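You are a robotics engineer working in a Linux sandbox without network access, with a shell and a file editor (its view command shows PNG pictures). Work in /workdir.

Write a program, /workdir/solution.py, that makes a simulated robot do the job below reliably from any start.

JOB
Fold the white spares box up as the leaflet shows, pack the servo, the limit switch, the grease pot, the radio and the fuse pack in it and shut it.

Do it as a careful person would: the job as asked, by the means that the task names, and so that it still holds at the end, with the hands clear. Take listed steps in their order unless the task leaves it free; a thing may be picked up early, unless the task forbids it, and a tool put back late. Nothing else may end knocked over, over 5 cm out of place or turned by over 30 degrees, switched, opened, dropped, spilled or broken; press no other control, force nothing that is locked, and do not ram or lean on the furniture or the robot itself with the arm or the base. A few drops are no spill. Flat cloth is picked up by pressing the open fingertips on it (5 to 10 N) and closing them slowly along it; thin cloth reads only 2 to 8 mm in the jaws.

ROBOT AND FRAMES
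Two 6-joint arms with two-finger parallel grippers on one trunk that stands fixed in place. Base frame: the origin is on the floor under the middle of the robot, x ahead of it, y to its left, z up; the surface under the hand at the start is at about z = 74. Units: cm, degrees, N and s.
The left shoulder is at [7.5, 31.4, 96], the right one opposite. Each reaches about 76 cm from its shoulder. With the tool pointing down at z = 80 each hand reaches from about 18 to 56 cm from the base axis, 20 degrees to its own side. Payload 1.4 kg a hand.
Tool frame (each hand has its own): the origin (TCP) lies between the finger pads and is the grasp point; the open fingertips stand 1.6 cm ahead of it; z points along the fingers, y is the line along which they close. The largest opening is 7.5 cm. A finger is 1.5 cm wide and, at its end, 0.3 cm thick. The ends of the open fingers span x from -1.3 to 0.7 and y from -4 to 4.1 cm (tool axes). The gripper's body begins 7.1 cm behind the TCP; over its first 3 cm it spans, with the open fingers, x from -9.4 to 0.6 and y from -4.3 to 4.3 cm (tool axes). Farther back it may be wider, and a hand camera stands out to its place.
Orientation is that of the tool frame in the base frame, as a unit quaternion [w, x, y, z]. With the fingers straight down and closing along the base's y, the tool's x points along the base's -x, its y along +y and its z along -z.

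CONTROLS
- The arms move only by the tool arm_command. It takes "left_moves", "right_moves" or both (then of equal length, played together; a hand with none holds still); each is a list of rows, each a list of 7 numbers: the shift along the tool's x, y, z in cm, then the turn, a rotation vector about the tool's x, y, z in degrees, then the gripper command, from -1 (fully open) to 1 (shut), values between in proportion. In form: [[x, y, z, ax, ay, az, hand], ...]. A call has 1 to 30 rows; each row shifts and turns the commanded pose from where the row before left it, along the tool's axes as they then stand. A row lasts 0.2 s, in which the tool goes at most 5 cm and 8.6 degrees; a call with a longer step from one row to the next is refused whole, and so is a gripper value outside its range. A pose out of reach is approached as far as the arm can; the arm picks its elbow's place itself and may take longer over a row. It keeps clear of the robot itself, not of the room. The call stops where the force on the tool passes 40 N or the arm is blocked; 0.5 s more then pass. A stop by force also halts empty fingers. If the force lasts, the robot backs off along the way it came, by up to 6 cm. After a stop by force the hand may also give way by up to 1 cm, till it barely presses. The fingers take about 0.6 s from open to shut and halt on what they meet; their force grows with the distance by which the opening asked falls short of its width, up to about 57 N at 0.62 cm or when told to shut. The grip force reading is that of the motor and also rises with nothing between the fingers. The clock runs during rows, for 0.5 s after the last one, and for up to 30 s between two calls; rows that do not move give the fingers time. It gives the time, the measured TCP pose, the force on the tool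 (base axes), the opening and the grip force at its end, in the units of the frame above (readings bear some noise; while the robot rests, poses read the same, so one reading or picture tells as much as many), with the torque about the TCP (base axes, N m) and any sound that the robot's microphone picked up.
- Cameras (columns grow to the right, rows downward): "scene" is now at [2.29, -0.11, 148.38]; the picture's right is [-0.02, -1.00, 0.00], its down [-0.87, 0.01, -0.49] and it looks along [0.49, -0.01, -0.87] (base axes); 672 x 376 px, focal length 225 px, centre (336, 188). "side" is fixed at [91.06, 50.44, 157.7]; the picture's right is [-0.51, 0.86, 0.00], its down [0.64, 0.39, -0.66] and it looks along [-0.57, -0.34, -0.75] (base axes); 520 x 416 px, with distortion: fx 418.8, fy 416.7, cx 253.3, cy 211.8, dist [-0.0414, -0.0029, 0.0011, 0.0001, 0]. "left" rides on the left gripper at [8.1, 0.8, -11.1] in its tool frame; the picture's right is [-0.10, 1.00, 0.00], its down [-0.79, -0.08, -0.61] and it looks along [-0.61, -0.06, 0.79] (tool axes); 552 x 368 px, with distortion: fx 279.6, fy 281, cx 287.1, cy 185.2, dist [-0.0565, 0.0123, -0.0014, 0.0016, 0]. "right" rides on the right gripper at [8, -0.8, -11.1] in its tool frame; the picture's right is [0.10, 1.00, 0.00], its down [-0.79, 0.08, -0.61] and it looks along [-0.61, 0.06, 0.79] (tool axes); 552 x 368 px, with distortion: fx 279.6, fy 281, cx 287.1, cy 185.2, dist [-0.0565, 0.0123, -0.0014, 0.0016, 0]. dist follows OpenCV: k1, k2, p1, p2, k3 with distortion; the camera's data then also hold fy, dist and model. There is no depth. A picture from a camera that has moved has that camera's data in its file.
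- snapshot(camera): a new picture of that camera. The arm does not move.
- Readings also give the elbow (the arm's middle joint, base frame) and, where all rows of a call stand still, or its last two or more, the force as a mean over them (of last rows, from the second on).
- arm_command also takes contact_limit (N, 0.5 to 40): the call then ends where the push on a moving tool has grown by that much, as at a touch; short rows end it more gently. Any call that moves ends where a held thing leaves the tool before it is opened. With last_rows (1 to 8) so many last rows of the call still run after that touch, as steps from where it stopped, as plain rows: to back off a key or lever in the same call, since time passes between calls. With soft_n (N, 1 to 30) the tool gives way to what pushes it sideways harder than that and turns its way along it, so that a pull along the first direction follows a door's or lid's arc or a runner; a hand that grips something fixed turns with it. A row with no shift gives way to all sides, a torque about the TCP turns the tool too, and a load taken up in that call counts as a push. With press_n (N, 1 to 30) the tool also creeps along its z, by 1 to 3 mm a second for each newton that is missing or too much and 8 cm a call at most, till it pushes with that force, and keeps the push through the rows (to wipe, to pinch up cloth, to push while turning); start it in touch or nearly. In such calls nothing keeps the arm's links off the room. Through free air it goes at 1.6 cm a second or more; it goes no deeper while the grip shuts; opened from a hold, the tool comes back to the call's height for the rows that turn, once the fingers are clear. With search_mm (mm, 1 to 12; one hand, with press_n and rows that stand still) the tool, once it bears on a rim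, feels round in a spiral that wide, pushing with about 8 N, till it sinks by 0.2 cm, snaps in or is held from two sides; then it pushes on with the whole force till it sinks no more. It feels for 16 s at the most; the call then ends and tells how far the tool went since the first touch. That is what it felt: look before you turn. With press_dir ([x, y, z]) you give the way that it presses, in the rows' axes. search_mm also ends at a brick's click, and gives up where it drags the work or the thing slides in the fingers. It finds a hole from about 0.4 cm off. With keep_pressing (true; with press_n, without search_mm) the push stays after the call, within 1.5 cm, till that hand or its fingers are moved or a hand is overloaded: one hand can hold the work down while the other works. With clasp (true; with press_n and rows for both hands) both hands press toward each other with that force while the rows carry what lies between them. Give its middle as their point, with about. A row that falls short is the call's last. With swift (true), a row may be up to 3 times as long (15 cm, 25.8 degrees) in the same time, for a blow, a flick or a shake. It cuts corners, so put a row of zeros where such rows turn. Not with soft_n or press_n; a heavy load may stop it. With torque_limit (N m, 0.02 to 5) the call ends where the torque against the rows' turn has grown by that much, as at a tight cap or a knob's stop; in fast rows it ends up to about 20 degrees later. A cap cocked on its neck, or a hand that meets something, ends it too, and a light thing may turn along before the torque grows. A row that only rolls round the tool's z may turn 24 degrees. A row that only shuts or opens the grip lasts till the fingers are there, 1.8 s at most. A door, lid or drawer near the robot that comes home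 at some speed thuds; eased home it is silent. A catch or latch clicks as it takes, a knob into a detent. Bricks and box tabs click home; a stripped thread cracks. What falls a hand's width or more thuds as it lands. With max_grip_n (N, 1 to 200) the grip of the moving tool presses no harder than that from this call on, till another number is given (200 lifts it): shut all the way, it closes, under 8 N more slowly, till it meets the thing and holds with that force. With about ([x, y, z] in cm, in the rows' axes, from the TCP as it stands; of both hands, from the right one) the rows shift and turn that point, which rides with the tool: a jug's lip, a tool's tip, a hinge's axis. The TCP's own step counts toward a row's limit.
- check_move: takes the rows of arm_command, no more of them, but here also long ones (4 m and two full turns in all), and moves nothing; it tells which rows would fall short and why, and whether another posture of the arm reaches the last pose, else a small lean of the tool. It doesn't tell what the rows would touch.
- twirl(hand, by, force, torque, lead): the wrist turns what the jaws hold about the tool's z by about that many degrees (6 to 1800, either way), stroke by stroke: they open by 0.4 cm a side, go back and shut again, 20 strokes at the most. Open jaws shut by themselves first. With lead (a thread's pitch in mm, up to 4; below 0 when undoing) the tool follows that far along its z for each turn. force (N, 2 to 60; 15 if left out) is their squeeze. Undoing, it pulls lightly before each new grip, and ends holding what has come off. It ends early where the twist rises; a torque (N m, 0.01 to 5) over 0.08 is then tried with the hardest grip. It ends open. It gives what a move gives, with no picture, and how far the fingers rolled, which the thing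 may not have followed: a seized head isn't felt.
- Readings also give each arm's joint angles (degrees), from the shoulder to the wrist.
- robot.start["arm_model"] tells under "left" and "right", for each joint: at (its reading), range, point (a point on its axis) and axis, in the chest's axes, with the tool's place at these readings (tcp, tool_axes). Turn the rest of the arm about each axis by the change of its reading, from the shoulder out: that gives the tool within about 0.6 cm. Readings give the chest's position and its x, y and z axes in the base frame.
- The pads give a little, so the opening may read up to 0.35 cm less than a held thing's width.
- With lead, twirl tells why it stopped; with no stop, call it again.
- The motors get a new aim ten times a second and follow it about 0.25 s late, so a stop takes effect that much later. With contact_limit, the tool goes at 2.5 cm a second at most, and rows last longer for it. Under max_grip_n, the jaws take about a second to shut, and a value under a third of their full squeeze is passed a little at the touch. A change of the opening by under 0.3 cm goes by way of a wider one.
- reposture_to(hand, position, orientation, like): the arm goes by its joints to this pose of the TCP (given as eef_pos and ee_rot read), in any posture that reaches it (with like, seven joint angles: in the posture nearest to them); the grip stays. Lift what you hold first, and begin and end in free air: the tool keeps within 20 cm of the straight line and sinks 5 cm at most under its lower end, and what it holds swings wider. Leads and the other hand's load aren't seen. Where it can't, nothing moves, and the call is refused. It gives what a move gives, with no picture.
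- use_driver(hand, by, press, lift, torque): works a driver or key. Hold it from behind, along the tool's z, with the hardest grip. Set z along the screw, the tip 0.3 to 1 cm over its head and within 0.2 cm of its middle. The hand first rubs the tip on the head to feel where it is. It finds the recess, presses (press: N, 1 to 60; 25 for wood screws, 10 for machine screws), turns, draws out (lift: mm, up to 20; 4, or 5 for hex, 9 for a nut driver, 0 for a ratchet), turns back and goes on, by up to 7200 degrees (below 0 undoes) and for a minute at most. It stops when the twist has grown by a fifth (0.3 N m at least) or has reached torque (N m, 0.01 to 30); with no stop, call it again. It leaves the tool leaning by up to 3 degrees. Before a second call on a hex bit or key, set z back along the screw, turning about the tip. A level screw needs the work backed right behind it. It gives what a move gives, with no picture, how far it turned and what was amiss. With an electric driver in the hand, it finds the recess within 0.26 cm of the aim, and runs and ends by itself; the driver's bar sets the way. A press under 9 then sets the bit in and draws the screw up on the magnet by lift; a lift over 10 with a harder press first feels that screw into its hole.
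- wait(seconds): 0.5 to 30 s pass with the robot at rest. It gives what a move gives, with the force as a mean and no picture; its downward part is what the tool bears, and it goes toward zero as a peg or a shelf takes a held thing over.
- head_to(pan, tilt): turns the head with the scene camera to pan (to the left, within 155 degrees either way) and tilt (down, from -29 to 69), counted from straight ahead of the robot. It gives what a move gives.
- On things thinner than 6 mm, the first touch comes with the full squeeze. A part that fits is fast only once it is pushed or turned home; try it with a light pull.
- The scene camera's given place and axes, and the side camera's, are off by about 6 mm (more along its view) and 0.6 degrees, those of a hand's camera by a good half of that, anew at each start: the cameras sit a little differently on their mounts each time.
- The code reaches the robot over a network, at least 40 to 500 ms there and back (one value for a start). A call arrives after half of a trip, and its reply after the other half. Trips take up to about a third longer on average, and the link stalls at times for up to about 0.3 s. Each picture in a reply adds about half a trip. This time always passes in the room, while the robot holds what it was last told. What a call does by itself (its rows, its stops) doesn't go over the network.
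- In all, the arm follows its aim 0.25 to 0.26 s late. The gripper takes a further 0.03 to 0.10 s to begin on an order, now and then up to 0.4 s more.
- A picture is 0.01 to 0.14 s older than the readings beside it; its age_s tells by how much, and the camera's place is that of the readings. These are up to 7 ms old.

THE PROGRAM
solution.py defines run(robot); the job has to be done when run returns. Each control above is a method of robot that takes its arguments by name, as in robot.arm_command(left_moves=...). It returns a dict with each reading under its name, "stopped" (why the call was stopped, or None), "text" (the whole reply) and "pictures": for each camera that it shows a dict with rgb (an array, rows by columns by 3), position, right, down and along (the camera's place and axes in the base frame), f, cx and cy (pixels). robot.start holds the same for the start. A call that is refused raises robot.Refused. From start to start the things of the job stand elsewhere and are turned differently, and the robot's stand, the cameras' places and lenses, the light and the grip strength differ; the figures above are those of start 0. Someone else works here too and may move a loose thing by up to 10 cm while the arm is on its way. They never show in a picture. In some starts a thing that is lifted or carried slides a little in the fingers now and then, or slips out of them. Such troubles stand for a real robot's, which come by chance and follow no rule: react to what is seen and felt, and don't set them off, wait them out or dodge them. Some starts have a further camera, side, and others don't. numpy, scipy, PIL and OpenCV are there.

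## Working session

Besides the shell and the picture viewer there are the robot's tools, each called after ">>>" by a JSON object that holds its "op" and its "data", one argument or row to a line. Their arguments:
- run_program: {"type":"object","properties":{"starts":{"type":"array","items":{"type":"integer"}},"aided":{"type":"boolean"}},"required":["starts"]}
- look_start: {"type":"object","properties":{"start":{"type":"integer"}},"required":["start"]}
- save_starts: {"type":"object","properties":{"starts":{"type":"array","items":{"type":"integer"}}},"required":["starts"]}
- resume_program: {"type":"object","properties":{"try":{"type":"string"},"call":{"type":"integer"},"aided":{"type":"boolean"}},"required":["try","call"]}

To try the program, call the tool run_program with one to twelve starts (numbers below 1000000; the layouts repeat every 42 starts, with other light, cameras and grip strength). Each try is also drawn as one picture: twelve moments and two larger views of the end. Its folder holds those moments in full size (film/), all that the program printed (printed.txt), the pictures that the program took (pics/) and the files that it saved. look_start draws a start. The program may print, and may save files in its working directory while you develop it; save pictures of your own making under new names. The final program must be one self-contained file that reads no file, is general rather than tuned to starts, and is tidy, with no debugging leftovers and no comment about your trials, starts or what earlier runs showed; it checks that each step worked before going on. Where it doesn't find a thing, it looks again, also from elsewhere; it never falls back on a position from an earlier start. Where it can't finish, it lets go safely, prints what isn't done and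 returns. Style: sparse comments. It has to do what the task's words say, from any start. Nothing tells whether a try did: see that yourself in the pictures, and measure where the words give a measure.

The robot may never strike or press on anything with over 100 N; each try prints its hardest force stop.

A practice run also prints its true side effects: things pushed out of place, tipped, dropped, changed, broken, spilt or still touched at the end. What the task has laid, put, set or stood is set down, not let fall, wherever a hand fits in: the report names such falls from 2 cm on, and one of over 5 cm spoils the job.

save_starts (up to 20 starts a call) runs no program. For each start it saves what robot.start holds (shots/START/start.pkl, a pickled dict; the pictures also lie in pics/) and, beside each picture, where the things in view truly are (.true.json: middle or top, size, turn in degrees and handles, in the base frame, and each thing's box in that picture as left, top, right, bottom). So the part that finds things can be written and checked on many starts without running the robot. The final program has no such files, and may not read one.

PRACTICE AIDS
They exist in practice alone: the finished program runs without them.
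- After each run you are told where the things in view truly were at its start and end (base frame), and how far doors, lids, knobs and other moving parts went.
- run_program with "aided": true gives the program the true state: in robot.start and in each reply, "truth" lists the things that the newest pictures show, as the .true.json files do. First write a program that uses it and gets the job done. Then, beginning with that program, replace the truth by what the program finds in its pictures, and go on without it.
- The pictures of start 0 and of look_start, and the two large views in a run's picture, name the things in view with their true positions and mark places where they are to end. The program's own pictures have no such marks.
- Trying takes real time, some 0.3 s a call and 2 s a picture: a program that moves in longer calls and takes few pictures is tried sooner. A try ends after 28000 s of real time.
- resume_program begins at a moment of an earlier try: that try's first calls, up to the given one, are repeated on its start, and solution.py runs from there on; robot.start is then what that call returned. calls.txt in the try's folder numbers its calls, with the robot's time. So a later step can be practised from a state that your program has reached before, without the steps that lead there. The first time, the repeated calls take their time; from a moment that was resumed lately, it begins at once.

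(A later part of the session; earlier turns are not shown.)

>>> {"op": "run_program", "data": {
  "starts": [13,39,5,2,4,33,6,9,12,14,15,16],
  "aided": true
}}

```text
start 13: the program ran to its end; ended at 1488 s after 827 calls; force stops 1, the hardest at 40 N; side effects: none; picture: runs/076_start13/film.png
truly, at the start (base frame, cm): white spares box middle [41.7, 1.5, 74.1], turned 18.0 degrees; servo middle [62.0, -21.9, 75.0], turned 0.0 degrees; white spares box inside top [41.7, 1.7, 74.3], turned 18.0 degrees; limit switch middle [46.9, -24.4, 74.9], turned -113.0 degrees; grease pot middle [27.3, -25.6, 75.2], turned -82.0 degrees; radio middle [28.4, 48.6, 75.0], turned -118.0 degrees; fuse pack middle [50.3, 37.4, 75.1], turned 163.0 degrees; white spares box left front ear middle [34.8, -13.0, 74.1], turned to -0.0 degrees (shut 90.0, open 0.0); white spares box wall top middle [46.1, -12.2, 74.1], turned to -0.0 degrees (shut 90.0, open 0.0); white spares box inner wall middle [47.0, -14.8, 74.1], turned to 0.0 degrees (shut 90.0, open 0.0); white spares box front wall middle [45.3, -9.5, 74.1], turned to -0.0 degrees (shut 90.0, open 0.0); white spares box left side middle [31.2, -1.8, 74.1], turned to 0.0 degrees (shut 90.0, open 0.0); line sensor middle [34.0, -36.5, 75.8], turned -90.0 degrees; long spacer middle [45.0, -36.4, 76.3], turned -90.0 degrees; white spares box lid flap middle [31.6, 33.3, 74.1], turned to 0.0 degrees (shut 90.0, open 0.0); white spares box right front ear middle [55.9, -6.3, 74.1], turned to -0.0 degrees (shut 90.0, open 0.0)
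truly, at the end (base frame, cm): white spares box middle [34.9, -1.9, 74.1], turned -3.0 degrees; servo middle [39.6, -6.1, 75.3], turned -6.0 degrees; white spares box inside top [34.9, -1.8, 74.3], turned -3.0 degrees; limit switch middle [30.1, -5.8, 75.2], turned -4.0 degrees; grease pot middle [34.4, -1.7, 75.5], turned -70.0 degrees; radio middle [37.1, 2.0, 75.3], turned 156.0 degrees; fuse pack middle [29.3, 0.5, 75.4], turned 80.0 degrees; white spares box wall top middle [34.4, -10.8, 79.1], turned to 89.2 degrees (shut 90.0, open 0.0); white spares box front wall middle [34.4, -11.1, 76.6], turned to 89.4 degrees (shut 90.0, open 0.0); white spares box inner wall middle [34.4, -10.4, 76.6], turned to 90.0 degrees (shut 90.0, open 0.0); white spares box lid flap middle [36.2, 20.5, 90.9], turned to 69.8 degrees (shut 90.0, open 0.0); white spares box left front ear middle [28.6, -10.4, 76.6], turned to 89.6 degrees (shut 90.0, open 0.0); white spares box right front ear middle [40.1, -11.1, 76.6], turned to 89.6 degrees (shut 90.0, open 0.0); white spares box left side middle [26.2, -1.4, 76.6], turned to 89.3 degrees (shut 90.0, open 0.0); white spares box right side middle [43.6, -2.4, 76.6], turned to 89.3 degrees (shut 90.0, open 0.0); white spares box left lid wing middle [28.0, 16.0, 83.4], turned to 97.3 degrees (shut 90.0, open 0.0)
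truly, parts that move: white spares box left front ear turns from 90 (shut) to 0 (open) degrees: -0 at the start, -0.1 to 140.9 on the way, 89.6 at the end; white spares box wall top turns from 90 (shut) to 0 (open) degrees: -0 at the start, -0.5 to 90.9 on the way, 89.2 at the end; white spares box inner wall turns from 90 (shut) to 0 (open) degrees: 0 at the start, -0.4 to 126.5 on the way, 90 at the end; white spares box front wall turns from 90 (shut) to 0 (open) degrees: -0 at the start, -0.3 to 92 on the way, 89.4 at the end; white spares box left side turns from 90 (shut) to 0 (open) degrees: 0 at the start, 0 to 129.8 on the way, 89.3 at the end; white spares box lid flap turns from 90 (shut) to 0 (open) degrees: 0 at the start, 0 to 122.7 on the way, 69.8 at the end; white spares box right front ear turns from 90 (shut) to 0 (open) degrees: -0 at the start, -0.2 to 140.7 on the way, 89.6 at the end; white spares box lid turns from 90 (shut) to 0 (open) degrees: 0 at the start, -0.3 to 92.3 on the way, 48 at the end

start 39: the program ran to its end; ended at 1595 s after 847 calls; force stops 3, the hardest at 40 N; side effects: none; picture: runs/076_start39/film.png
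truly, at the start (base frame, cm): white spares box middle [45.5, 4.5, 74.1], turned -20.0 degrees; servo middle [49.1, -23.4, 75.0], turned 117.0 degrees; white spares box inside top [45.5, 4.6, 74.3], turned -20.0 degrees; limit switch middle [40.7, -19.0, 74.9], turned 152.0 degrees; grease pot middle [73.3, -16.0, 75.2], turned 152.0 degrees; radio middle [56.4, 45.4, 75.0], turned -35.0 degrees; fuse pack middle [37.8, 50.0, 75.1], turned 30.0 degrees; white spares box left front ear middle [31.0, -2.7, 74.1], turned to -0.0 degrees (shut 90.0, open 0.0); white spares box wall top middle [40.5, -9.1, 74.1], turned to -0.0 degrees (shut 90.0, open 0.0); white spares box inner wall middle [39.6, -11.6, 74.1], turned to 0.0 degrees (shut 90.0, open 0.0); white spares box front wall middle [41.5, -6.4, 74.1], turned to -0.0 degrees (shut 90.0, open 0.0); white spares box left side middle [35.0, 8.3, 74.1], turned to 0.0 degrees (shut 90.0, open 0.0); white spares box right front ear middle [51.8, -10.4, 74.1], turned to -0.0 degrees (shut 90.0, open 0.0); white spares box right side middle [55.9, 0.6, 74.1], turned to 0.0 degrees (shut 90.0, open 0.0); white spares box left back ear middle [39.0, 19.2, 74.1], turned to 0.0 degrees (shut 90.0, open 0.0); white spares box back wall middle [49.5, 15.4, 74.1], turned to -0.0 degrees (shut 90.0, open 0.0)
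truly, at the end (base frame, cm): white spares box middle [48.2, 4.7, 74.2], turned -4.0 degrees; servo middle [49.1, -23.4, 75.0], turned 117.0 degrees; white spares box inside top [48.2, 4.9, 74.3], turned -4.0 degrees; limit switch middle [40.7, -19.0, 74.9], turned 152.0 degrees; grease pot middle [73.3, -16.0, 75.2], turned 152.0 degrees; radio middle [56.4, 45.4, 75.0], turned -35.0 degrees; fuse pack middle [37.8, 50.0, 75.1], turned 30.0 degrees; battery cell middle [43.5, -48.0, 75.7], turned -90.0 degrees; gear motor middle [43.0, -54.5, 75.9], turned -90.0 degrees; battery cell middle [43.5, -42.5, 75.7], turned -90.0 degrees; line sensor middle [44.0, -36.5, 75.8], turned -90.0 degrees; white spares box left lid wing middle [39.8, 28.5, 74.2], turned to 1.1 degrees (shut 90.0, open 0.0); parts board middle [48.5, -46.5, 75.0], turned -90.0 degrees; white spares box lid flap middle [50.7, 38.0, 74.2], turned to 0.4 degrees (shut 90.0, open 0.0); rover wheel middle [54.0, -55.5, 77.6], turned -172.0 degrees; long spacer middle [55.0, -49.0, 76.3], turned -90.0 degrees
truly, parts that move: white spares box left front ear turns from 90 (shut) to 0 (open) degrees: -0 at the start, -2 to 140.5 on the way, 89.6 at the end; white spares box wall top turns from 90 (shut) to 0 (open) degrees: -0 at the start, -0 to 89.3 on the way, 87 at the end; white spares box inner wall turns from 90 (shut) to 0 (open) degrees: 0 at the start, -0.4 to 128.5 on the way, 92.1 at the end; white spares box front wall turns from 90 (shut) to 0 (open) degrees: -0 at the start, -0.4 to 93.7 on the way, 89.4 at the end; white spares box left side turns from 90 (shut) to 0 (open) degrees: 0 at the start, 0 to 135.4 on the way, 89 at the end; white spares box right front ear turns from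 90 (shut) to 0 (open) degrees: -0 at the start, -0 to 137.6 on the way, 89.6 at the end; white spares box right side turns from 90 (shut) to 0 (open) degrees: 0 at the start, -0.2 to 127.3 on the way, 89 at the end; white spares box left back ear turns from 90 (shut) to 0 (open) degrees: 0 at the start, -2 to 157 on the way, 73.8 at the end

start 5: the program ran to its end; ended at 1611 s after 897 calls; force stops 0; side effects: none; picture: runs/076_start5/film.png
truly, at the start (base frame, cm): white spares box middle [39.0, -6.8, 74.1], turned -17.0 degrees; servo middle [29.0, -30.0, 75.0], turned -58.0 degrees; white spares box inside top [39.1, -6.6, 74.3], turned -17.0 degrees; limit switch middle [49.2, -29.0, 74.9], turned -99.0 degrees; grease pot middle [57.0, -28.5, 75.2], turned -71.0 degrees; radio middle [31.9, 42.8, 75.0], turned 162.0 degrees; fuse pack middle [41.2, 33.6, 75.1], turned 92.0 degrees; white spares box left back ear middle [31.9, 7.5, 74.1], turned to 0.0 degrees (shut 90.0, open 0.0); white spares box left lid wing middle [36.2, 18.2, 74.1], turned to 0.0 degrees (shut 90.0, open 0.0); battery cell middle [33.5, -47.5, 75.7], turned -90.0 degrees; battery cell middle [33.5, -53.0, 75.7], turned -90.0 degrees; line sensor middle [34.0, -41.5, 75.8], turned -90.0 degrees; white spares box back wall middle [42.5, 4.3, 74.1], turned to -0.0 degrees (shut 90.0, open 0.0); gear motor middle [33.0, -59.5, 75.9], turned -90.0 degrees; white spares box lid middle [45.8, 14.9, 74.1], turned to 0.0 degrees (shut 90.0, open 0.0); white spares box left side middle [28.4, -3.5, 74.1], turned to 0.0 degrees (shut 90.0, open 0.0)
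truly, at the end (base frame, cm): white spares box middle [36.6, -5.9, 74.1], turned -11.0 degrees; servo middle [31.3, -9.3, 75.3], turned 77.0 degrees; white spares box inside top [36.6, -5.7, 74.3], turned -11.0 degrees; limit switch middle [40.0, -11.0, 75.2], turned -13.0 degrees; grease pot middle [37.6, -5.6, 75.5], turned -6.0 degrees; radio middle [32.4, -1.3, 75.3], turned 79.0 degrees; fuse pack middle [41.2, -1.2, 75.4], turned -11.0 degrees; white spares box wall top middle [34.9, -14.6, 79.1], turned to 79.4 degrees (shut 90.0, open 0.0); white spares box inner wall middle [35.0, -14.2, 76.8], turned to 99.7 degrees (shut 90.0, open 0.0); white spares box front wall middle [34.9, -14.9, 76.6], turned to 89.5 degrees (shut 90.0, open 0.0); white spares box right front ear middle [40.6, -15.7, 76.6], turned to 89.6 degrees (shut 90.0, open 0.0); white spares box left front ear middle [29.3, -13.5, 76.7], turned to 89.6 degrees (shut 90.0, open 0.0); white spares box lid flap middle [41.3, 18.4, 91.2], turned to 58.8 degrees (shut 90.0, open 0.0); white spares box right side middle [45.1, -7.5, 76.6], turned to 89.3 degrees (shut 90.0, open 0.0); white spares box left side middle [28.1, -4.3, 76.6], turned to 88.8 degrees (shut 90.0, open 0.0); white spares box left lid wing middle [32.2, 13.4, 84.7], turned to 96.2 degrees (shut 90.0, open 0.0)
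truly, parts that move: white spares box left back ear turns from 90 (shut) to 0 (open) degrees: 0 at the start, 0 to 157.2 on the way, 89.7 at the end; white spares box left lid wing turns from 90 (shut) to 0 (open) degrees: 0 at the start, 0 to 161.6 on the way, 96.2 at the end; white spares box back wall turns from 90 (shut) to 0 (open) degrees: -0 at the start, -3.8 to 10.6 on the way, 0 at the end; white spares box lid turns from 90 (shut) to 0 (open) degrees: 0 at the start, -1.5 to 29.8 on the way, 10.9 at the end; white spares box left side turns from 90 (shut) to 0 (open) degrees: 0 at the start, 0 to 128.1 on the way, 88.8 at the end; white spares box lid flap turns from 90 (shut) to 0 (open) degrees: 0 at the start, 0 to 104.8 on the way, 58.8 at the end; white spares box right lid wing turns from 90 (shut) to 0 (open) degrees: 0 at the start, 0 to 164.3 on the way, 97.2 at the end; white spares box right back ear turns from 90 (shut) to 0 (open) degrees: 0 at the start, 0 to 146.5 on the way, 85.3 at the end

start 2: the program ran to its end; ended at 2611 s after 1274 calls; force stops 2, the hardest at 44 N; side effects: none; picture: runs/076_start2/film.png
truly, at the start (base frame, cm): white spares box middle [50.6, 4.2, 74.1], turned 2.0 degrees; servo middle [43.4, -27.0, 75.0], turned 23.0 degrees; white spares box inside top [50.6, 4.4, 74.3], turned 2.0 degrees; limit switch middle [59.2, -19.6, 74.9], turned 27.0 degrees; grease pot middle [63.2, -27.0, 75.2], turned -1.0 degrees; radio middle [36.3, 37.3, 75.0], turned -31.0 degrees; fuse pack middle [54.6, 51.7, 75.1], turned 60.0 degrees; white spares box left back ear middle [39.2, 15.5, 74.1], turned to 0.0 degrees (shut 90.0, open 0.0); white spares box left side middle [39.5, 3.9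, 74.1], turned to 0.0 degrees (shut 90.0, open 0.0); white spares box left lid wing middle [39.9, 27.0, 74.1], turned to 0.0 degrees (shut 90.0, open 0.0); battery cell middle [43.5, -47.5, 75.7], turned -90.0 degrees; line sensor middle [44.0, -41.5, 75.8], turned -90.0 degrees; battery cell middle [43.5, -53.0, 75.7], turned -90.0 degrees; white spares box back wall middle [50.3, 15.8, 74.1], turned to -0.0 degrees (shut 90.0, open 0.0); gear motor middle [43.0, -59.5, 75.9], turned -90.0 degrees; white spares box lid middle [50.0, 26.9, 74.1], turned to 0.0 degrees (shut 90.0, open 0.0)
truly, at the end (base frame, cm): white spares box middle [41.6, -3.4, 74.1], turned -4.0 degrees; servo middle [36.8, -7.6, 75.3], turned 84.0 degrees; white spares box inside top [41.6, -3.3, 74.3], turned -4.0 degrees; limit switch middle [45.2, -8.1, 75.2], turned 85.0 degrees; grease pot middle [42.8, -3.3, 75.5], turned -5.0 degrees; radio middle [36.7, -0.5, 75.3], turned -93.0 degrees; fuse pack middle [46.1, 1.8, 75.4], turned -5.0 degrees; white spares box wall top middle [41.0, -12.3, 79.1], turned to 80.0 degrees (shut 90.0, open 0.0); white spares box left front ear middle [35.2, -11.8, 76.7], turned to 89.6 degrees (shut 90.0, open 0.0); white spares box inner wall middle [41.0, -11.9, 76.8], turned to 99.1 degrees (shut 90.0, open 0.0); white spares box front wall middle [41.0, -12.6, 76.6], turned to 89.5 degrees (shut 90.0, open 0.0); white spares box lid flap middle [43.4, 21.3, 90.9], turned to 70.3 degrees (shut 90.0, open 0.0); white spares box right front ear middle [46.7, -12.7, 76.7], turned to 89.6 degrees (shut 90.0, open 0.0); white spares box left lid wing middle [34.8, 15.3, 84.7], turned to 90.7 degrees (shut 90.0, open 0.0); white spares box left side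 middle [32.9, -2.8, 76.6], turned to 88.8 degrees (shut 90.0, open 0.0); white spares box right side middle [50.3, -4.1, 76.6], turned to 88.7 degrees (shut 90.0, open 0.0)
truly, parts that move: white spares box left back ear turns from 90 (shut) to 0 (open) degrees: 0 at the start, -0.1 to 157.5 on the way, 89.2 at the end; white spares box left side turns from 90 (shut) to 0 (open) degrees: 0 at the start, 0 to 131.7 on the way, 88.8 at the end; white spares box left lid wing turns from 90 (shut) to 0 (open) degrees: 0 at the start, 0 to 153.7 on the way, 90.7 at the end; white spares box back wall turns from 90 (shut) to 0 (open) degrees: -0 at the start, -1.4 to 5.9 on the way, 0 at the end; white spares box lid turns from 90 (shut) to 0 (open) degrees: 0 at the start, -1.5 to 20.6 on the way, 6.3 at the end; white spares box lid flap turns from 90 (shut) to 0 (open) degrees: 0 at the start, 0 to 125 on the way, 70.3 at the end; white spares box right lid wing turns from 90 (shut) to 0 (open) degrees: 0 at the start, 0 to 164.2 on the way, 97.7 at the end; white spares box right back ear turns from 90 (shut) to 0 (open) degrees: 0 at the start, -0.1 to 148.5 on the way, 83.6 at the end

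start 4: the program ran to its end; ended at 2119 s after 1149 calls; force stops 5, the hardest at 40 N; side effects: none; picture: runs/076_start4/film.png
truly, at the start (base frame, cm): white spares box middle [45.6, 11.8, 74.1], turned -12.0 degrees; servo middle [37.8, -12.6, 75.0], turned -4.0 degrees; white spares box inside top [45.7, 12.0, 74.3], turned -12.0 degrees; limit switch middle [58.1, -15.7, 74.9], turned -176.0 degrees; grease pot middle [44.9, -14.1, 75.2], turned -95.0 degrees; radio middle [40.2, 50.7, 75.0], turned 61.0 degrees; fuse pack middle [66.1, 46.6, 75.1], turned -115.0 degrees; battery cell middle [43.5, -43.0, 75.7], turned -90.0 degrees; battery cell middle [43.5, -37.5, 75.7], turned -90.0 degrees; gear motor middle [43.0, -49.5, 75.9], turned -90.0 degrees; line sensor middle [44.0, -31.5, 75.8], turned -90.0 degrees; white spares box left side middle [34.8, 14.2, 74.1], turned to 0.0 degrees (shut 90.0, open 0.0); white spares box left back ear middle [37.2, 25.5, 74.1], turned to 0.0 degrees (shut 90.0, open 0.0); parts board middle [48.5, -41.5, 75.0], turned -90.0 degrees; white spares box left front ear middle [32.3, 2.7, 74.1], turned to -0.0 degrees (shut 90.0, open 0.0); rover wheel middle [54.0, -50.5, 77.6], turned -172.0 degrees
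truly, at the end (base frame, cm): white spares box middle [40.4, 3.0, 74.1], turned 4.0 degrees; servo middle [36.6, -1.7, 75.3], turned 93.0 degrees; white spares box inside top [40.4, 3.1, 74.3], turned 4.0 degrees; limit switch middle [45.4, -1.1, 75.2], turned -86.0 degrees; grease pot middle [40.5, 4.2, 75.5], turned -132.0 degrees; radio middle [45.1, 5.8, 75.3], turned -86.0 degrees; fuse pack middle [36.0, 7.2, 75.4], turned 94.0 degrees; white spares box wall top middle [41.1, -5.9, 79.1], turned to 89.3 degrees (shut 90.0, open 0.0); white spares box left front ear middle [35.4, -6.3, 76.6], turned to 89.6 degrees (shut 90.0, open 0.0); white spares box front wall middle [41.1, -6.2, 76.6], turned to 89.4 degrees (shut 90.0, open 0.0); white spares box inner wall middle [41.1, -5.5, 76.6], turned to 89.9 degrees (shut 90.0, open 0.0); white spares box lid flap middle [38.5, 28.0, 90.7], turned to 69.1 degrees (shut 90.0, open 0.0); white spares box right front ear middle [46.8, -5.4, 76.6], turned to 89.6 degrees (shut 90.0, open 0.0); white spares box left side middle [31.8, 2.3, 76.6], turned to 89.2 degrees (shut 90.0, open 0.0); white spares box left lid wing middle [31.0, 20.7, 84.6], turned to 96.1 degrees (shut 90.0, open 0.0); white spares box right side middle [49.1, 3.6, 76.6], turned to 89.2 degrees (shut 90.0, open 0.0)
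truly, parts that move: white spares box left side turns from 90 (shut) to 0 (open) degrees: 0 at the start, 0 to 134.1 on the way, 89.2 at the end; white spares box left back ear turns from 90 (shut) to 0 (open) degrees: 0 at the start, -0.1 to 156.8 on the way, 89.5 at the end; white spares box left front ear turns from 90 (shut) to 0 (open) degrees: -0 at the start, -0.2 to 141.2 on the way, 89.6 at the end; white spares box left lid wing turns from 90 (shut) to 0 (open) degrees: 0 at the start, 0 to 161.6 on the way, 96.1 at the end; white spares box lid flap turns from 90 (shut) to 0 (open) degrees: 0 at the start, 0 to 121.1 on the way, 69.1 at the end; white spares box lid turns from 90 (shut) to 0 (open) degrees: 0 at the start, -1.4 to 17 on the way, 4.1 at the end; white spares box right lid wing turns from 90 (shut) to 0 (open) degrees: 0 at the start, 0 to 164.4 on the way, 97.7 at the end; white spares box back wall turns from 90 (shut) to 0 (open) degrees: -0 at the start, -1.8 to 6.8 on the way, 0 at the end

start 33: the program ran to its end; ended at 1828 s after 953 calls; force stops 3, the hardest at 40 N; side effects: none; picture: runs/076_start33/film.png
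truly, at the start (base frame, cm): white spares box middle [50.3, 18.9, 74.1], turned -179.0 degrees; servo middle [44.4, -21.8, 75.0], turned 23.0 degrees; white spares box inside top [50.3, 18.7, 74.3], turned -179.0 degrees; limit switch middle [53.3, -21.8, 74.9], turned 143.0 degrees; grease pot middle [63.9, -18.4, 75.2], turned -21.0 degrees; radio middle [59.9, 51.3, 75.0], turned -21.0 degrees; fuse pack middle [68.7, 41.5, 75.1], turned -70.0 degrees; battery cell middle [43.5, -42.5, 75.7], turned -90.0 degrees; white spares box right side middle [39.2, 18.6, 74.1], turned to 0.0 degrees (shut 90.0, open 0.0); battery cell middle [43.5, -48.0, 75.7], turned -90.0 degrees; line sensor middle [44.0, -36.5, 75.8], turned -90.0 degrees; white spares box right front ear middle [38.9, 30.3, 74.1], turned to -0.0 degrees (shut 90.0, open 0.0); gear motor middle [43.0, -54.5, 75.9], turned -90.0 degrees; parts board middle [48.5, -46.5, 75.0], turned -90.0 degrees; white spares box right back ear middle [39.5, 7.0, 74.1], turned to 0.0 degrees (shut 90.0, open 0.0); white spares box front wall middle [50.0, 30.5, 74.1], turned to -0.0 degrees (shut 90.0, open 0.0)
truly, at the end (base frame, cm): white spares box middle [42.7, 13.9, 74.1], turned 172.0 degrees; servo middle [37.5, 9.6, 75.3], turned 83.0 degrees; white spares box inside top [42.7, 13.7, 74.3], turned 172.0 degrees; limit switch middle [46.3, 8.5, 75.2], turned 170.0 degrees; grease pot middle [42.8, 15.6, 75.5], turned 46.0 degrees; radio middle [47.8, 15.0, 75.3], turned -96.0 degrees; fuse pack middle [39.2, 18.0, 75.4], turned -98.0 degrees; white spares box right front ear middle [38.2, 23.4, 76.6], turned to 89.6 degrees (shut 90.0, open 0.0); white spares box wall top middle [43.9, 22.7, 79.1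], turned to 87.0 degrees (shut 90.0, open 0.0); white spares box back wall middle [41.5, 4.7, 76.6], turned to 87.8 degrees (shut 90.0, open 0.0); white spares box lid middle [42.6, 13.2, 78.9], turned to 93.0 degrees (shut 90.0, open 0.0); white spares box right back ear middle [35.7, 5.9, 76.6], turned to 89.8 degrees (shut 90.0, open 0.0); white spares box right lid wing middle [34.7, 14.6, 77.0], turned to 93.5 degrees (shut 90.0, open 0.0); white spares box right side middle [34.1, 15.1, 76.6], turned to 89.3 degrees (shut 90.0, open 0.0); white spares box lid flap middle [43.8, 21.8, 76.8], turned to 86.8 degrees (shut 90.0, open 0.0); white spares box front wall middle [44.0, 23.0, 76.6], turned to 89.4 degrees (shut 90.0, open 0.0)
truly, parts that move: white spares box right side turns from 90 (shut) to 0 (open) degrees: 0 at the start, 0 to 126.5 on the way, 89.3 at the end; white spares box right front ear turns from 90 (shut) to 0 (open) degrees: -0 at the start, -0 to 141.3 on the way, 89.6 at the end; white spares box right back ear turns from 90 (shut) to 0 (open) degrees: 0 at the start, 0 to 157 on the way, 89.8 at the end; white spares box front wall turns from 90 (shut) to 0 (open) degrees: -0 at the start, -0.2 to 94.2 on the way, 89.4 at the end; white spares box inner wall turns from 90 (shut) to 0 (open) degrees: 0 at the start, -0.7 to 134.3 on the way, 92.1 at the end; white spares box left side turns from 90 (shut) to 0 (open) degrees: 0 at the start, 0 to 133.7 on the way, 89.1 at the end; white spares box left front ear turns from 90 (shut) to 0 (open) degrees: -0 at the start, -0.1 to 127.3 on the way, 89.6 at the end; white spares box wall top turns from 90 (shut) to 0 (open) degrees: -0 at the start, -8.3 to 89.8 on the way, 87 at the end

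start 6: the program ran to its end; ended at 1831 s after 924 calls; force stops 1, the hardest at 40 N; side effects: none; picture: runs/076_start6/film.png
truly, at the start (base frame, cm): white spares box middle [48.0, -5.0, 74.1], turned 1.0 degrees; servo middle [35.8, -33.9, 75.0], turned -122.0 degrees; white spares box inside top [48.0, -4.8, 74.3], turned 1.0 degrees; limit switch middle [46.3, -32.3, 74.9], turned 33.0 degrees; grease pot middle [53.5, -33.1, 75.2], turned -126.0 degrees; radio middle [72.8, 30.9, 75.0], turned 52.0 degrees; fuse pack middle [42.2, 41.6, 75.1], turned 47.0 degrees; white spares box left front ear middle [37.0, -16.9, 74.1], turned to -0.0 degrees (shut 90.0, open 0.0); white spares box left side middle [36.9, -5.1, 74.1], turned to 0.0 degrees (shut 90.0, open 0.0); white spares box front wall middle [48.1, -16.6, 74.1], turned to -0.0 degrees (shut 90.0, open 0.0); white spares box wall top middle [48.2, -19.4, 74.1], turned to -0.0 degrees (shut 90.0, open 0.0); white spares box inner wall middle [48.2, -22.2, 74.1], turned to 0.0 degrees (shut 90.0, open 0.0); white spares box left back ear middle [36.8, 6.4, 74.1], turned to 0.0 degrees (shut 90.0, open 0.0); white spares box right front ear middle [59.2, -16.6, 74.1], turned to -0.0 degrees (shut 90.0, open 0.0); white spares box lid flap middle [47.6, 28.4, 74.1], turned to 0.0 degrees (shut 90.0, open 0.0); white spares box right side middle [59.1, -4.9, 74.1], turned to 0.0 degrees (shut 90.0, open 0.0)
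truly, at the end (base frame, cm): white spares box middle [42.0, -2.0, 74.1], turned 2.0 degrees; servo middle [37.9, -6.2, 75.3], turned -88.0 degrees; white spares box inside top [42.0, -1.8, 74.3], turned 2.0 degrees; limit switch middle [46.4, -7.2, 75.2], turned -180.0 degrees; grease pot middle [42.5, -2.0, 75.5], turned -63.0 degrees; radio middle [46.5, 3.5, 75.3], turned 2.0 degrees; fuse pack middle [38.0, 3.4, 75.4], turned 2.0 degrees; white spares box wall top middle [42.3, -10.8, 79.1], turned to 87.4 degrees (shut 90.0, open 0.0); white spares box left front ear middle [36.6, -11.0, 76.6], turned to 89.6 degrees (shut 90.0, open 0.0); white spares box front wall middle [42.3, -11.2, 76.6], turned to 89.4 degrees (shut 90.0, open 0.0); white spares box inner wall middle [42.3, -10.4, 76.7], turned to 91.7 degrees (shut 90.0, open 0.0); white spares box right front ear middle [48.1, -10.6, 76.6], turned to 89.6 degrees (shut 90.0, open 0.0); white spares box left side middle [33.4, -2.2, 76.6], turned to 89.1 degrees (shut 90.0, open 0.0); white spares box lid flap middle [41.3, 21.6, 91.5], turned to 70.8 degrees (shut 90.0, open 0.0); white spares box right side middle [50.7, -1.7, 76.6], turned to 89.1 degrees (shut 90.0, open 0.0); white spares box left lid wing middle [33.6, 15.5, 84.7], turned to 97.2 degrees (shut 90.0, open 0.0)
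truly, parts that move: white spares box left front ear turns from 90 (shut) to 0 (open) degrees: -0 at the start, -0 to 141.2 on the way, 89.6 at the end; white spares box left side turns from 90 (shut) to 0 (open) degrees: 0 at the start, 0 to 128.2 on the way, 89.1 at the end; white spares box front wall turns from 90 (shut) to 0 (open) degrees: -0 at the start, -0.4 to 96.6 on the way, 89.4 at the end; white spares box wall top turns from 90 (shut) to 0 (open) degrees: -0 at the start, -0.1 to 89.7 on the way, 87.4 at the end; white spares box inner wall turns from 90 (shut) to 0 (open) degrees: 0 at the start, -0.5 to 127.5 on the way, 91.7 at the end; white spares box left back ear turns from 90 (shut) to 0 (open) degrees: 0 at the start, 0 to 157.7 on the way, 87.7 at the end; white spares box right front ear turns from 90 (shut) to 0 (open) degrees: -0 at the start, -1.3 to 140 on the way, 89.6 at the end; white spares box lid flap turns from 90 (shut) to 0 (open) degrees: 0 at the start, 0 to 123 on the way, 70.8 at the end

start 9: the program ran to its end; ended at 2030 s after 982 calls; force stops 1, the hardest at 40 N; side effects: none; picture: runs/076_start9/film.png
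truly, at the start (base frame, cm): white spares box middle [49.1, 7.4, 74.1], turned 33.0 degrees; servo middle [40.9, -19.5, 75.0], turned 22.0 degrees; white spares box inside top [49.0, 7.6, 74.3], turned 33.0 degrees; limit switch middle [74.2, -16.5, 74.9], turned -107.0 degrees; grease pot middle [52.0, -18.9, 75.2], turned 6.0 degrees; radio middle [41.2, 50.1, 75.0], turned 98.0 degrees; fuse pack middle [52.1, 48.2, 75.1], turned 29.0 degrees; white spares box left lid wing middle [28.1, 21.3, 74.1], turned to 0.0 degrees (shut 90.0, open 0.0); white spares box lid middle [36.7, 26.5, 74.1], turned to -0.0 degrees (shut 90.0, open 0.0); white spares box lid flap middle [31.0, 35.5, 74.1], turned to 0.0 degrees (shut 90.0, open 0.0); white spares box left back ear middle [33.5, 11.1, 74.1], turned to 0.0 degrees (shut 90.0, open 0.0); white spares box back wall middle [42.8, 17.2, 74.1], turned to -0.0 degrees (shut 90.0, open 0.0); white spares box left side middle [39.8, 1.4, 74.1], turned to 0.0 degrees (shut 90.0, open 0.0); white spares box right lid wing middle [45.1, 32.3, 74.1], turned to 0.0 degrees (shut 90.0, open 0.0); white spares box left front ear middle [46.2, -8.4, 74.1], turned to -0.0 degrees (shut 90.0, open 0.0); white spares box right back ear middle [52.1, 23.2, 74.1], turned to 0.0 degrees (shut 90.0, open 0.0)
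truly, at the end (base frame, cm): white spares box middle [44.2, -3.5, 74.1], turned 0.0 degrees; servo middle [39.6, -7.6, 75.3], turned 88.0 degrees; white spares box inside top [44.2, -3.4, 74.3], turned 0.0 degrees; limit switch middle [48.7, -8.1, 75.2], turned -1.0 degrees; grease pot middle [44.6, -3.3, 75.5], turned -143.0 degrees; radio middle [43.0, 2.0, 75.3], turned 0.0 degrees; fuse pack middle [50.0, 0.6, 75.4], turned -90.0 degrees; white spares box wall top middle [44.2, -12.4, 79.1], turned to 80.4 degrees (shut 90.0, open 0.0); white spares box left front ear middle [38.4, -12.4, 76.7], turned to 89.7 degrees (shut 90.0, open 0.0); white spares box inner wall middle [44.2, -12.0, 76.7], turned to 98.7 degrees (shut 90.0, open 0.0); white spares box front wall middle [44.2, -12.7, 76.6], turned to 89.5 degrees (shut 90.0, open 0.0); white spares box right front ear middle [50.0, -12.4, 76.7], turned to 89.7 degrees (shut 90.0, open 0.0); white spares box left side middle [35.5, -3.6, 76.6], turned to 88.7 degrees (shut 90.0, open 0.0); white spares box right side middle [52.9, -3.5, 76.6], turned to 88.7 degrees (shut 90.0, open 0.0); white spares box lid flap middle [44.2, 21.0, 91.1], turned to 69.2 degrees (shut 90.0, open 0.0); line sensor middle [44.0, -31.5, 75.8], turned -90.0 degrees
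truly, parts that move: white spares box left lid wing turns from 90 (shut) to 0 (open) degrees: 0 at the start, 0 to 161.1 on the way, 91.8 at the end; white spares box lid turns from 90 (shut) to 0 (open) degrees: -0 at the start, -1.4 to 29.2 on the way, 10.6 at the end; white spares box lid flap turns from 90 (shut) to 0 (open) degrees: 0 at the start, 0 to 121.1 on the way, 69.2 at the end; white spares box left back ear turns from 90 (shut) to 0 (open) degrees: 0 at the start, -0.9 to 157.6 on the way, 89.9 at the end; white spares box back wall turns from 90 (shut) to 0 (open) degrees: -0 at the start, -2.1 to 3.3 on the way, 0.1 at the end; white spares box left side turns from 90 (shut) to 0 (open) degrees: 0 at the start, 0 to 130.8 on the way, 88.7 at the end; white spares box right lid wing turns from 90 (shut) to 0 (open) degrees: 0 at the start, 0 to 162.3 on the way, 96.4 at the end; white spares box left front ear turns from 90 (shut) to 0 (open) degrees: -0 at the start, -0.9 to 141.8 on the way, 89.7 at the end

start 12: the program ran to its end; ended at 1712 s after 935 calls; force stops 3, the hardest at 42 N; side effects: none; picture: runs/076_start12/film.png
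truly, at the start (base frame, cm): white spares box middle [49.3, -11.6, 74.1], turned -6.0 degrees; servo middle [36.6, -36.2, 75.0], turned -65.0 degrees; white spares box inside top [49.4, -11.4, 74.3], turned -6.0 degrees; limit switch middle [47.7, -38.8, 74.9], turned -93.0 degrees; grease pot middle [53.9, -39.6, 75.2], turned 90.0 degrees; radio middle [33.4, 24.6, 75.0], turned 140.0 degrees; fuse pack middle [58.5, 31.8, 75.1], turned 79.0 degrees; white spares box left back ear middle [39.4, 1.1, 74.1], turned to 0.0 degrees (shut 90.0, open 0.0); white spares box left lid wing middle [41.6, 12.4, 74.1], turned to 0.0 degrees (shut 90.0, open 0.0); white spares box lid middle [51.6, 11.1, 74.1], turned to 0.0 degrees (shut 90.0, open 0.0); white spares box left side middle [38.3, -10.5, 74.1], turned to 0.0 degrees (shut 90.0, open 0.0); white spares box back wall middle [50.5, 0.0, 74.1], turned to -0.0 degrees (shut 90.0, open 0.0); line sensor middle [39.0, -51.5, 75.8], turned -90.0 degrees; battery cell middle [38.5, -57.5, 75.7], turned -90.0 degrees; white spares box lid flap middle [52.6, 21.6, 74.1], turned to 0.0 degrees (shut 90.0, open 0.0); battery cell middle [38.5, -63.0, 75.7], turned -90.0 degrees
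truly, at the end (base frame, cm): white spares box middle [41.3, -19.1, 74.1], turned 1.0 degrees; servo middle [45.7, -23.0, 75.3], turned 90.0 degrees; white spares box inside top [41.3, -18.9, 74.3], turned 1.0 degrees; limit switch middle [36.9, -23.4, 75.2], turned 1.0 degrees; grease pot middle [41.2, -18.8, 75.5], turned 152.0 degrees; radio middle [36.5, -15.2, 75.3], turned 91.0 degrees; fuse pack middle [45.1, -14.0, 75.4], turned 3.0 degrees; white spares box left front ear middle [35.6, -28.0, 76.6], turned to 89.6 degrees (shut 90.0, open 0.0); white spares box left side middle [32.6, -19.2, 76.6], turned to 89.2 degrees (shut 90.0, open 0.0); white spares box wall top middle [41.4, -27.9, 79.1], turned to 87.4 degrees (shut 90.0, open 0.0); white spares box front wall middle [41.4, -28.3, 76.6], turned to 89.4 degrees (shut 90.0, open 0.0); white spares box inner wall middle [41.4, -27.5, 76.7], turned to 91.7 degrees (shut 90.0, open 0.0); white spares box left back ear middle [35.2, -10.3, 76.6], turned to 89.4 degrees (shut 90.0, open 0.0); white spares box right front ear middle [47.2, -27.8, 76.6], turned to 89.6 degrees (shut 90.0, open 0.0); white spares box left lid wing middle [32.8, -1.0, 84.8], turned to 89.8 degrees (shut 90.0, open 0.0); line sensor middle [39.0, -51.5, 75.8], turned -90.0 degrees
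truly, parts that move: white spares box left back ear turns from 90 (shut) to 0 (open) degrees: 0 at the start, 0 to 157.4 on the way, 89.4 at the end; white spares box left lid wing turns from 90 (shut) to 0 (open) degrees: 0 at the start, 0 to 157.5 on the way, 89.8 at the end; white spares box lid turns from 90 (shut) to 0 (open) degrees: 0 at the start, -1.4 to 20.7 on the way, 4.8 at the end; white spares box left side turns from 90 (shut) to 0 (open) degrees: 0 at the start, 0 to 128.4 on the way, 89.2 at the end; white spares box back wall turns from 90 (shut) to 0 (open) degrees: -0 at the start, -4.8 to 3.5 on the way, 0 at the end; white spares box lid flap turns from 90 (shut) to 0 (open) degrees: 0 at the start, 0 to 102.8 on the way, 54.8 at the end; white spares box right lid wing turns from 90 (shut) to 0 (open) degrees: 0 at the start, 0 to 154.9 on the way, 90.7 at the end; white spares box right back ear turns from 90 (shut) to 0 (open) degrees: 0 at the start, -0.4 to 148.5 on the way, 86.2 at the end

start 14: the program ran to its end; ended at 1442 s after 817 calls; force stops 1, the hardest at 40 N; side effects: none; picture: runs/076_start14/film.png
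truly, at the start (base frame, cm): white spares box middle [44.1, 0.1, 74.1], turned 29.0 degrees; servo middle [44.3, -27.5, 75.0], turned 101.0 degrees; white spares box inside top [44.0, 0.2, 74.3], turned 29.0 degrees; limit switch middle [37.2, -26.2, 74.9], turned 54.0 degrees; grease pot middle [59.6, -24.2, 75.2], turned 173.0 degrees; radio middle [43.4, 40.6, 75.0], turned -144.0 degrees; fuse pack middle [54.1, 27.8, 75.1], turned 177.0 degrees; white spares box lid middle [32.9, 19.9, 74.1], turned to -0.0 degrees (shut 90.0, open 0.0); white spares box left lid wing middle [23.9, 15.2, 74.1], turned to 0.0 degrees (shut 90.0, open 0.0); white spares box back wall middle [38.4, 10.2, 74.1], turned to -0.0 degrees (shut 90.0, open 0.0); line sensor middle [39.0, -46.5, 75.8], turned -90.0 degrees; white spares box left back ear middle [28.7, 4.7, 74.1], turned to 0.0 degrees (shut 90.0, open 0.0); battery cell middle [38.5, -52.5, 75.7], turned -90.0 degrees; battery cell middle [38.5, -58.0, 75.7], turned -90.0 degrees; white spares box lid flap middle [27.7, 29.1, 74.1], turned to 0.0 degrees (shut 90.0, open 0.0); white spares box right lid wing middle [41.6, 25.1, 74.1], turned to 0.0 degrees (shut 90.0, open 0.0)
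truly, at the end (base frame, cm): white spares box middle [34.1, -8.2, 74.1], turned -13.0 degrees; servo middle [29.1, -12.2, 75.3], turned 81.0 degrees; white spares box inside top [34.2, -8.1, 74.3], turned -13.0 degrees; limit switch middle [37.4, -14.4, 75.2], turned 168.0 degrees; grease pot middle [35.2, -7.9, 75.5], turned -168.0 degrees; radio middle [32.7, -2.3, 75.3], turned 168.0 degrees; fuse pack middle [41.3, -6.5, 75.4], turned -103.0 degrees; white spares box wall top middle [32.1, -16.9, 79.1], turned to 88.9 degrees (shut 90.0, open 0.0); white spares box inner wall middle [32.2, -16.5, 76.6], turned to 90.2 degrees (shut 90.0, open 0.0); white spares box front wall middle [32.1, -17.2, 76.6], turned to 89.4 degrees (shut 90.0, open 0.0); white spares box right front ear middle [37.8, -18.1, 76.6], turned to 89.6 degrees (shut 90.0, open 0.0); white spares box left front ear middle [26.5, -15.6, 76.6], turned to 89.6 degrees (shut 90.0, open 0.0); white spares box lid flap middle [39.4, 14.7, 91.6], turned to 69.3 degrees (shut 90.0, open 0.0); white spares box right side middle [42.6, -10.2, 76.6], turned to 89.2 degrees (shut 90.0, open 0.0); white spares box left side middle [25.7, -6.3, 76.6], turned to 89.3 degrees (shut 90.0, open 0.0); white spares box left lid wing middle [30.3, 10.8, 84.8], turned to 97.1 degrees (shut 90.0, open 0.0)
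truly, parts that move: white spares box lid turns from 90 (shut) to 0 (open) degrees: -0 at the start, -0.3 to 40.8 on the way, 19.1 at the end; white spares box left lid wing turns from 90 (shut) to 0 (open) degrees: 0 at the start, 0 to 163.6 on the way, 97.1 at the end; white spares box back wall turns from 90 (shut) to 0 (open) degrees: -0 at the start, -1.5 to 3.4 on the way, 0.1 at the end; white spares box left back ear turns from 90 (shut) to 0 (open) degrees: 0 at the start, 0 to 157.1 on the way, 89.7 at the end; white spares box lid flap turns from 90 (shut) to 0 (open) degrees: 0 at the start, 0 to 120.7 on the way, 69.3 at the end; white spares box right lid wing turns from 90 (shut) to 0 (open) degrees: 0 at the start, 0 to 162.6 on the way, 95.6 at the end; white spares box right back ear turns from 90 (shut) to 0 (open) degrees: 0 at the start, -0.1 to 143.4 on the way, 83 at the end; white spares box right side turns from 90 (shut) to 0 (open) degrees: 0 at the start, 0 to 130.9 on the way, 89.2 at the end

start 15: the program ran to its end; ended at 1723 s after 956 calls; force stops 1, the hardest at 40 N; side effects: none; picture: runs/076_start15/film.png
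truly, at the start (base frame, cm): white spares box middle [53.1, 5.9, 74.1], turned 12.0 degrees; servo middle [38.7, -22.8, 75.0], turned 33.0 degrees; white spares box inside top [53.0, 6.0, 74.3], turned 12.0 degrees; limit switch middle [51.3, -23.1, 74.9], turned -156.0 degrees; grease pot middle [40.0, -14.6, 75.2], turned -11.0 degrees; radio middle [35.6, 46.0, 75.0], turned -161.0 degrees; fuse pack middle [56.0, 45.9, 75.1], turned -175.0 degrees; battery cell middle [43.5, -48.0, 75.7], turned -90.0 degrees; gear motor middle [43.0, -54.5, 75.9], turned -90.0 degrees; battery cell middle [43.5, -42.5, 75.7], turned -90.0 degrees; line sensor middle [44.0, -36.5, 75.8], turned -90.0 degrees; parts board middle [48.5, -46.5, 75.0], turned -90.0 degrees; rover wheel middle [54.0, -55.5, 77.6], turned -172.0 degrees; white spares box left back ear middle [39.9, 14.9, 74.1], turned to 0.0 degrees (shut 90.0, open 0.0); long spacer middle [55.0, -49.0, 76.3], turned -90.0 degrees; long spacer middle [55.0, -44.8, 76.3], turned -90.0 degrees
truly, at the end (base frame, cm): white spares box middle [40.7, -1.4, 74.1], turned -1.0 degrees; servo middle [36.0, -5.9, 75.3], turned 87.0 degrees; white spares box inside top [40.7, -1.3, 74.3], turned -1.0 degrees; limit switch middle [45.2, -6.1, 75.2], turned -1.0 degrees; grease pot middle [41.0, -1.3, 75.5], turned -114.0 degrees; radio middle [35.9, 2.5, 75.3], turned 90.0 degrees; fuse pack middle [44.9, 4.0, 75.4], turned 178.0 degrees; white spares box wall top middle [40.6, -10.3, 79.1], turned to 85.7 degrees (shut 90.0, open 0.0); white spares box front wall middle [40.6, -10.6, 76.6], turned to 89.4 degrees (shut 90.0, open 0.0); white spares box left front ear middle [34.9, -10.2, 76.6], turned to 89.6 degrees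 (shut 90.0, open 0.0); white spares box inner wall middle [40.6, -9.9, 76.7], turned to 93.5 degrees (shut 90.0, open 0.0); white spares box lid flap middle [41.0, 22.2, 91.5], turned to 70.7 degrees (shut 90.0, open 0.0); white spares box right front ear middle [46.4, -10.4, 76.6], turned to 89.6 degrees (shut 90.0, open 0.0); white spares box left side middle [32.0, -1.3, 76.6], turned to 89.1 degrees (shut 90.0, open 0.0); white spares box left lid wing middle [32.8, 16.4, 84.8], turned to 93.2 degrees (shut 90.0, open 0.0); white spares box right side middle [49.4, -1.5, 76.6], turned to 89.1 degrees (shut 90.0, open 0.0)
truly, parts that move: white spares box left back ear turns from 90 (shut) to 0 (open) degrees: 0 at the start, -0.1 to 157.8 on the way, 89.9 at the end; white spares box lid flap turns from 90 (shut) to 0 (open) degrees: 0 at the start, 0 to 124.7 on the way, 70.7 at the end; white spares box left lid wing turns from 90 (shut) to 0 (open) degrees: 0 at the start, 0 to 158.4 on the way, 93.2 at the end; white spares box back wall turns from 90 (shut) to 0 (open) degrees: -0 at the start, -1.3 to 8.7 on the way, 0 at the end; white spares box lid turns from 90 (shut) to 0 (open) degrees: 0 at the start, -1.5 to 39.4 on the way, 17.7 at the end; white spares box right back ear turns from 90 (shut) to 0 (open) degrees: 0 at the start, -2.9 to 146.9 on the way, 85.2 at the end; white spares box left side turns from 90 (shut) to 0 (open) degrees: 0 at the start, 0 to 132.3 on the way, 89.1 at the end; white spares box right lid wing turns from 90 (shut) to 0 (open) degrees: 0 at the start, 0 to 167.8 on the way, 98.8 at the end

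start 16: the program ran to its end; ended at 2604 s after 1447 calls; force stops 0; side effects: none; picture: runs/076_start16/film.png
truly, at the start (base frame, cm): white spares box middle [46.1, -13.5, 74.1], turned -5.0 degrees; servo middle [36.1, -38.1, 75.0], turned 20.0 degrees; white spares box inside top [46.1, -13.3, 74.3], turned -5.0 degrees; limit switch middle [51.1, -39.9, 74.9], turned -147.0 degrees; grease pot middle [61.5, -36.3, 75.2], turned 148.0 degrees; radio middle [45.9, 33.0, 75.0], turned 154.0 degrees; fuse pack middle [31.4, 23.8, 75.1], turned -124.0 degrees; battery cell middle [38.5, -57.5, 75.7], turned -90.0 degrees; battery cell middle [38.5, -63.0, 75.7], turned -90.0 degrees; line sensor middle [39.0, -51.5, 75.8], turned -90.0 degrees; gear motor middle [38.0, -69.5, 75.9], turned -90.0 degrees; white spares box left back ear middle [36.0, -1.0, 74.1], turned to 0.0 degrees (shut 90.0, open 0.0); parts board middle [43.5, -61.5, 75.0], turned -90.0 degrees; white spares box left lid wing middle [38.0, 10.3, 74.1], turned to 0.0 degrees (shut 90.0, open 0.0); white spares box left side middle [35.0, -12.5, 74.1], turned to 0.0 degrees (shut 90.0, open 0.0); long spacer middle [50.0, -55.6, 76.3], turned -90.0 degrees
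truly, at the end (base frame, cm): white spares box middle [40.8, -16.3, 74.1], turned 9.0 degrees; servo middle [37.1, -20.7, 75.3], turned 93.0 degrees; white spares box inside top [40.8, -16.1, 74.3], turned 9.0 degrees; limit switch middle [46.1, -19.2, 75.2], turned 6.0 degrees; grease pot middle [42.2, -15.2, 75.5], turned 94.0 degrees; radio middle [36.0, -13.4, 75.3], turned 99.0 degrees; fuse pack middle [40.8, -10.2, 75.4], turned -174.0 degrees; white spares box left front ear middle [36.4, -25.9, 76.6], turned to 89.6 degrees (shut 90.0, open 0.0); white spares box left side middle [32.2, -17.6, 76.6], turned to 89.3 degrees (shut 90.0, open 0.0); white spares box wall top middle [42.1, -25.0, 79.1], turned to 89.5 degrees (shut 90.0, open 0.0); white spares box front wall middle [42.2, -25.4, 76.6], turned to 89.4 degrees (shut 90.0, open 0.0); white spares box inner wall middle [42.1, -24.6, 76.6], turned to 89.7 degrees (shut 90.0, open 0.0); white spares box left back ear middle [33.6, -8.4, 76.6], turned to 89.0 degrees (shut 90.0, open 0.0); white spares box left lid wing middle [29.4, 0.2, 84.8], turned to 72.9 degrees (shut 90.0, open 0.0); white spares box right front ear middle [47.8, -24.2, 76.6], turned to 89.6 degrees (shut 90.0, open 0.0); line sensor middle [39.0, -51.5, 75.8], turned -90.0 degrees
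truly, parts that move: white spares box left back ear turns from 90 (shut) to 0 (open) degrees: 0 at the start, 0 to 156.7 on the way, 89 at the end; white spares box left lid wing turns from 90 (shut) to 0 (open) degrees: 0 at the start, -1.5 to 127.5 on the way, 72.9 at the end; white spares box left side turns from 90 (shut) to 0 (open) degrees: 0 at the start, 0 to 124.2 on the way, 89.3 at the end; white spares box left front ear turns from 90 (shut) to 0 (open) degrees: -0 at the start, -0 to 141.3 on the way, 89.6 at the end; white spares box inner wall turns from 90 (shut) to 0 (open) degrees: 0 at the start, -0.3 to 130.2 on the way, 89.7 at the end; white spares box lid flap turns from 90 (shut) to 0 (open) degrees: 0 at the start, 0 to 125.8 on the way, 72.2 at the end; white spares box lid turns from 90 (shut) to 0 (open) degrees: 0 at the start, -0.5 to 29.5 on the way, 9.9 at the end; white spares box right lid wing turns from 90 (shut) to 0 (open) degrees: 0 at the start, -0.1 to 162.9 on the way, 95.9 at the end
```

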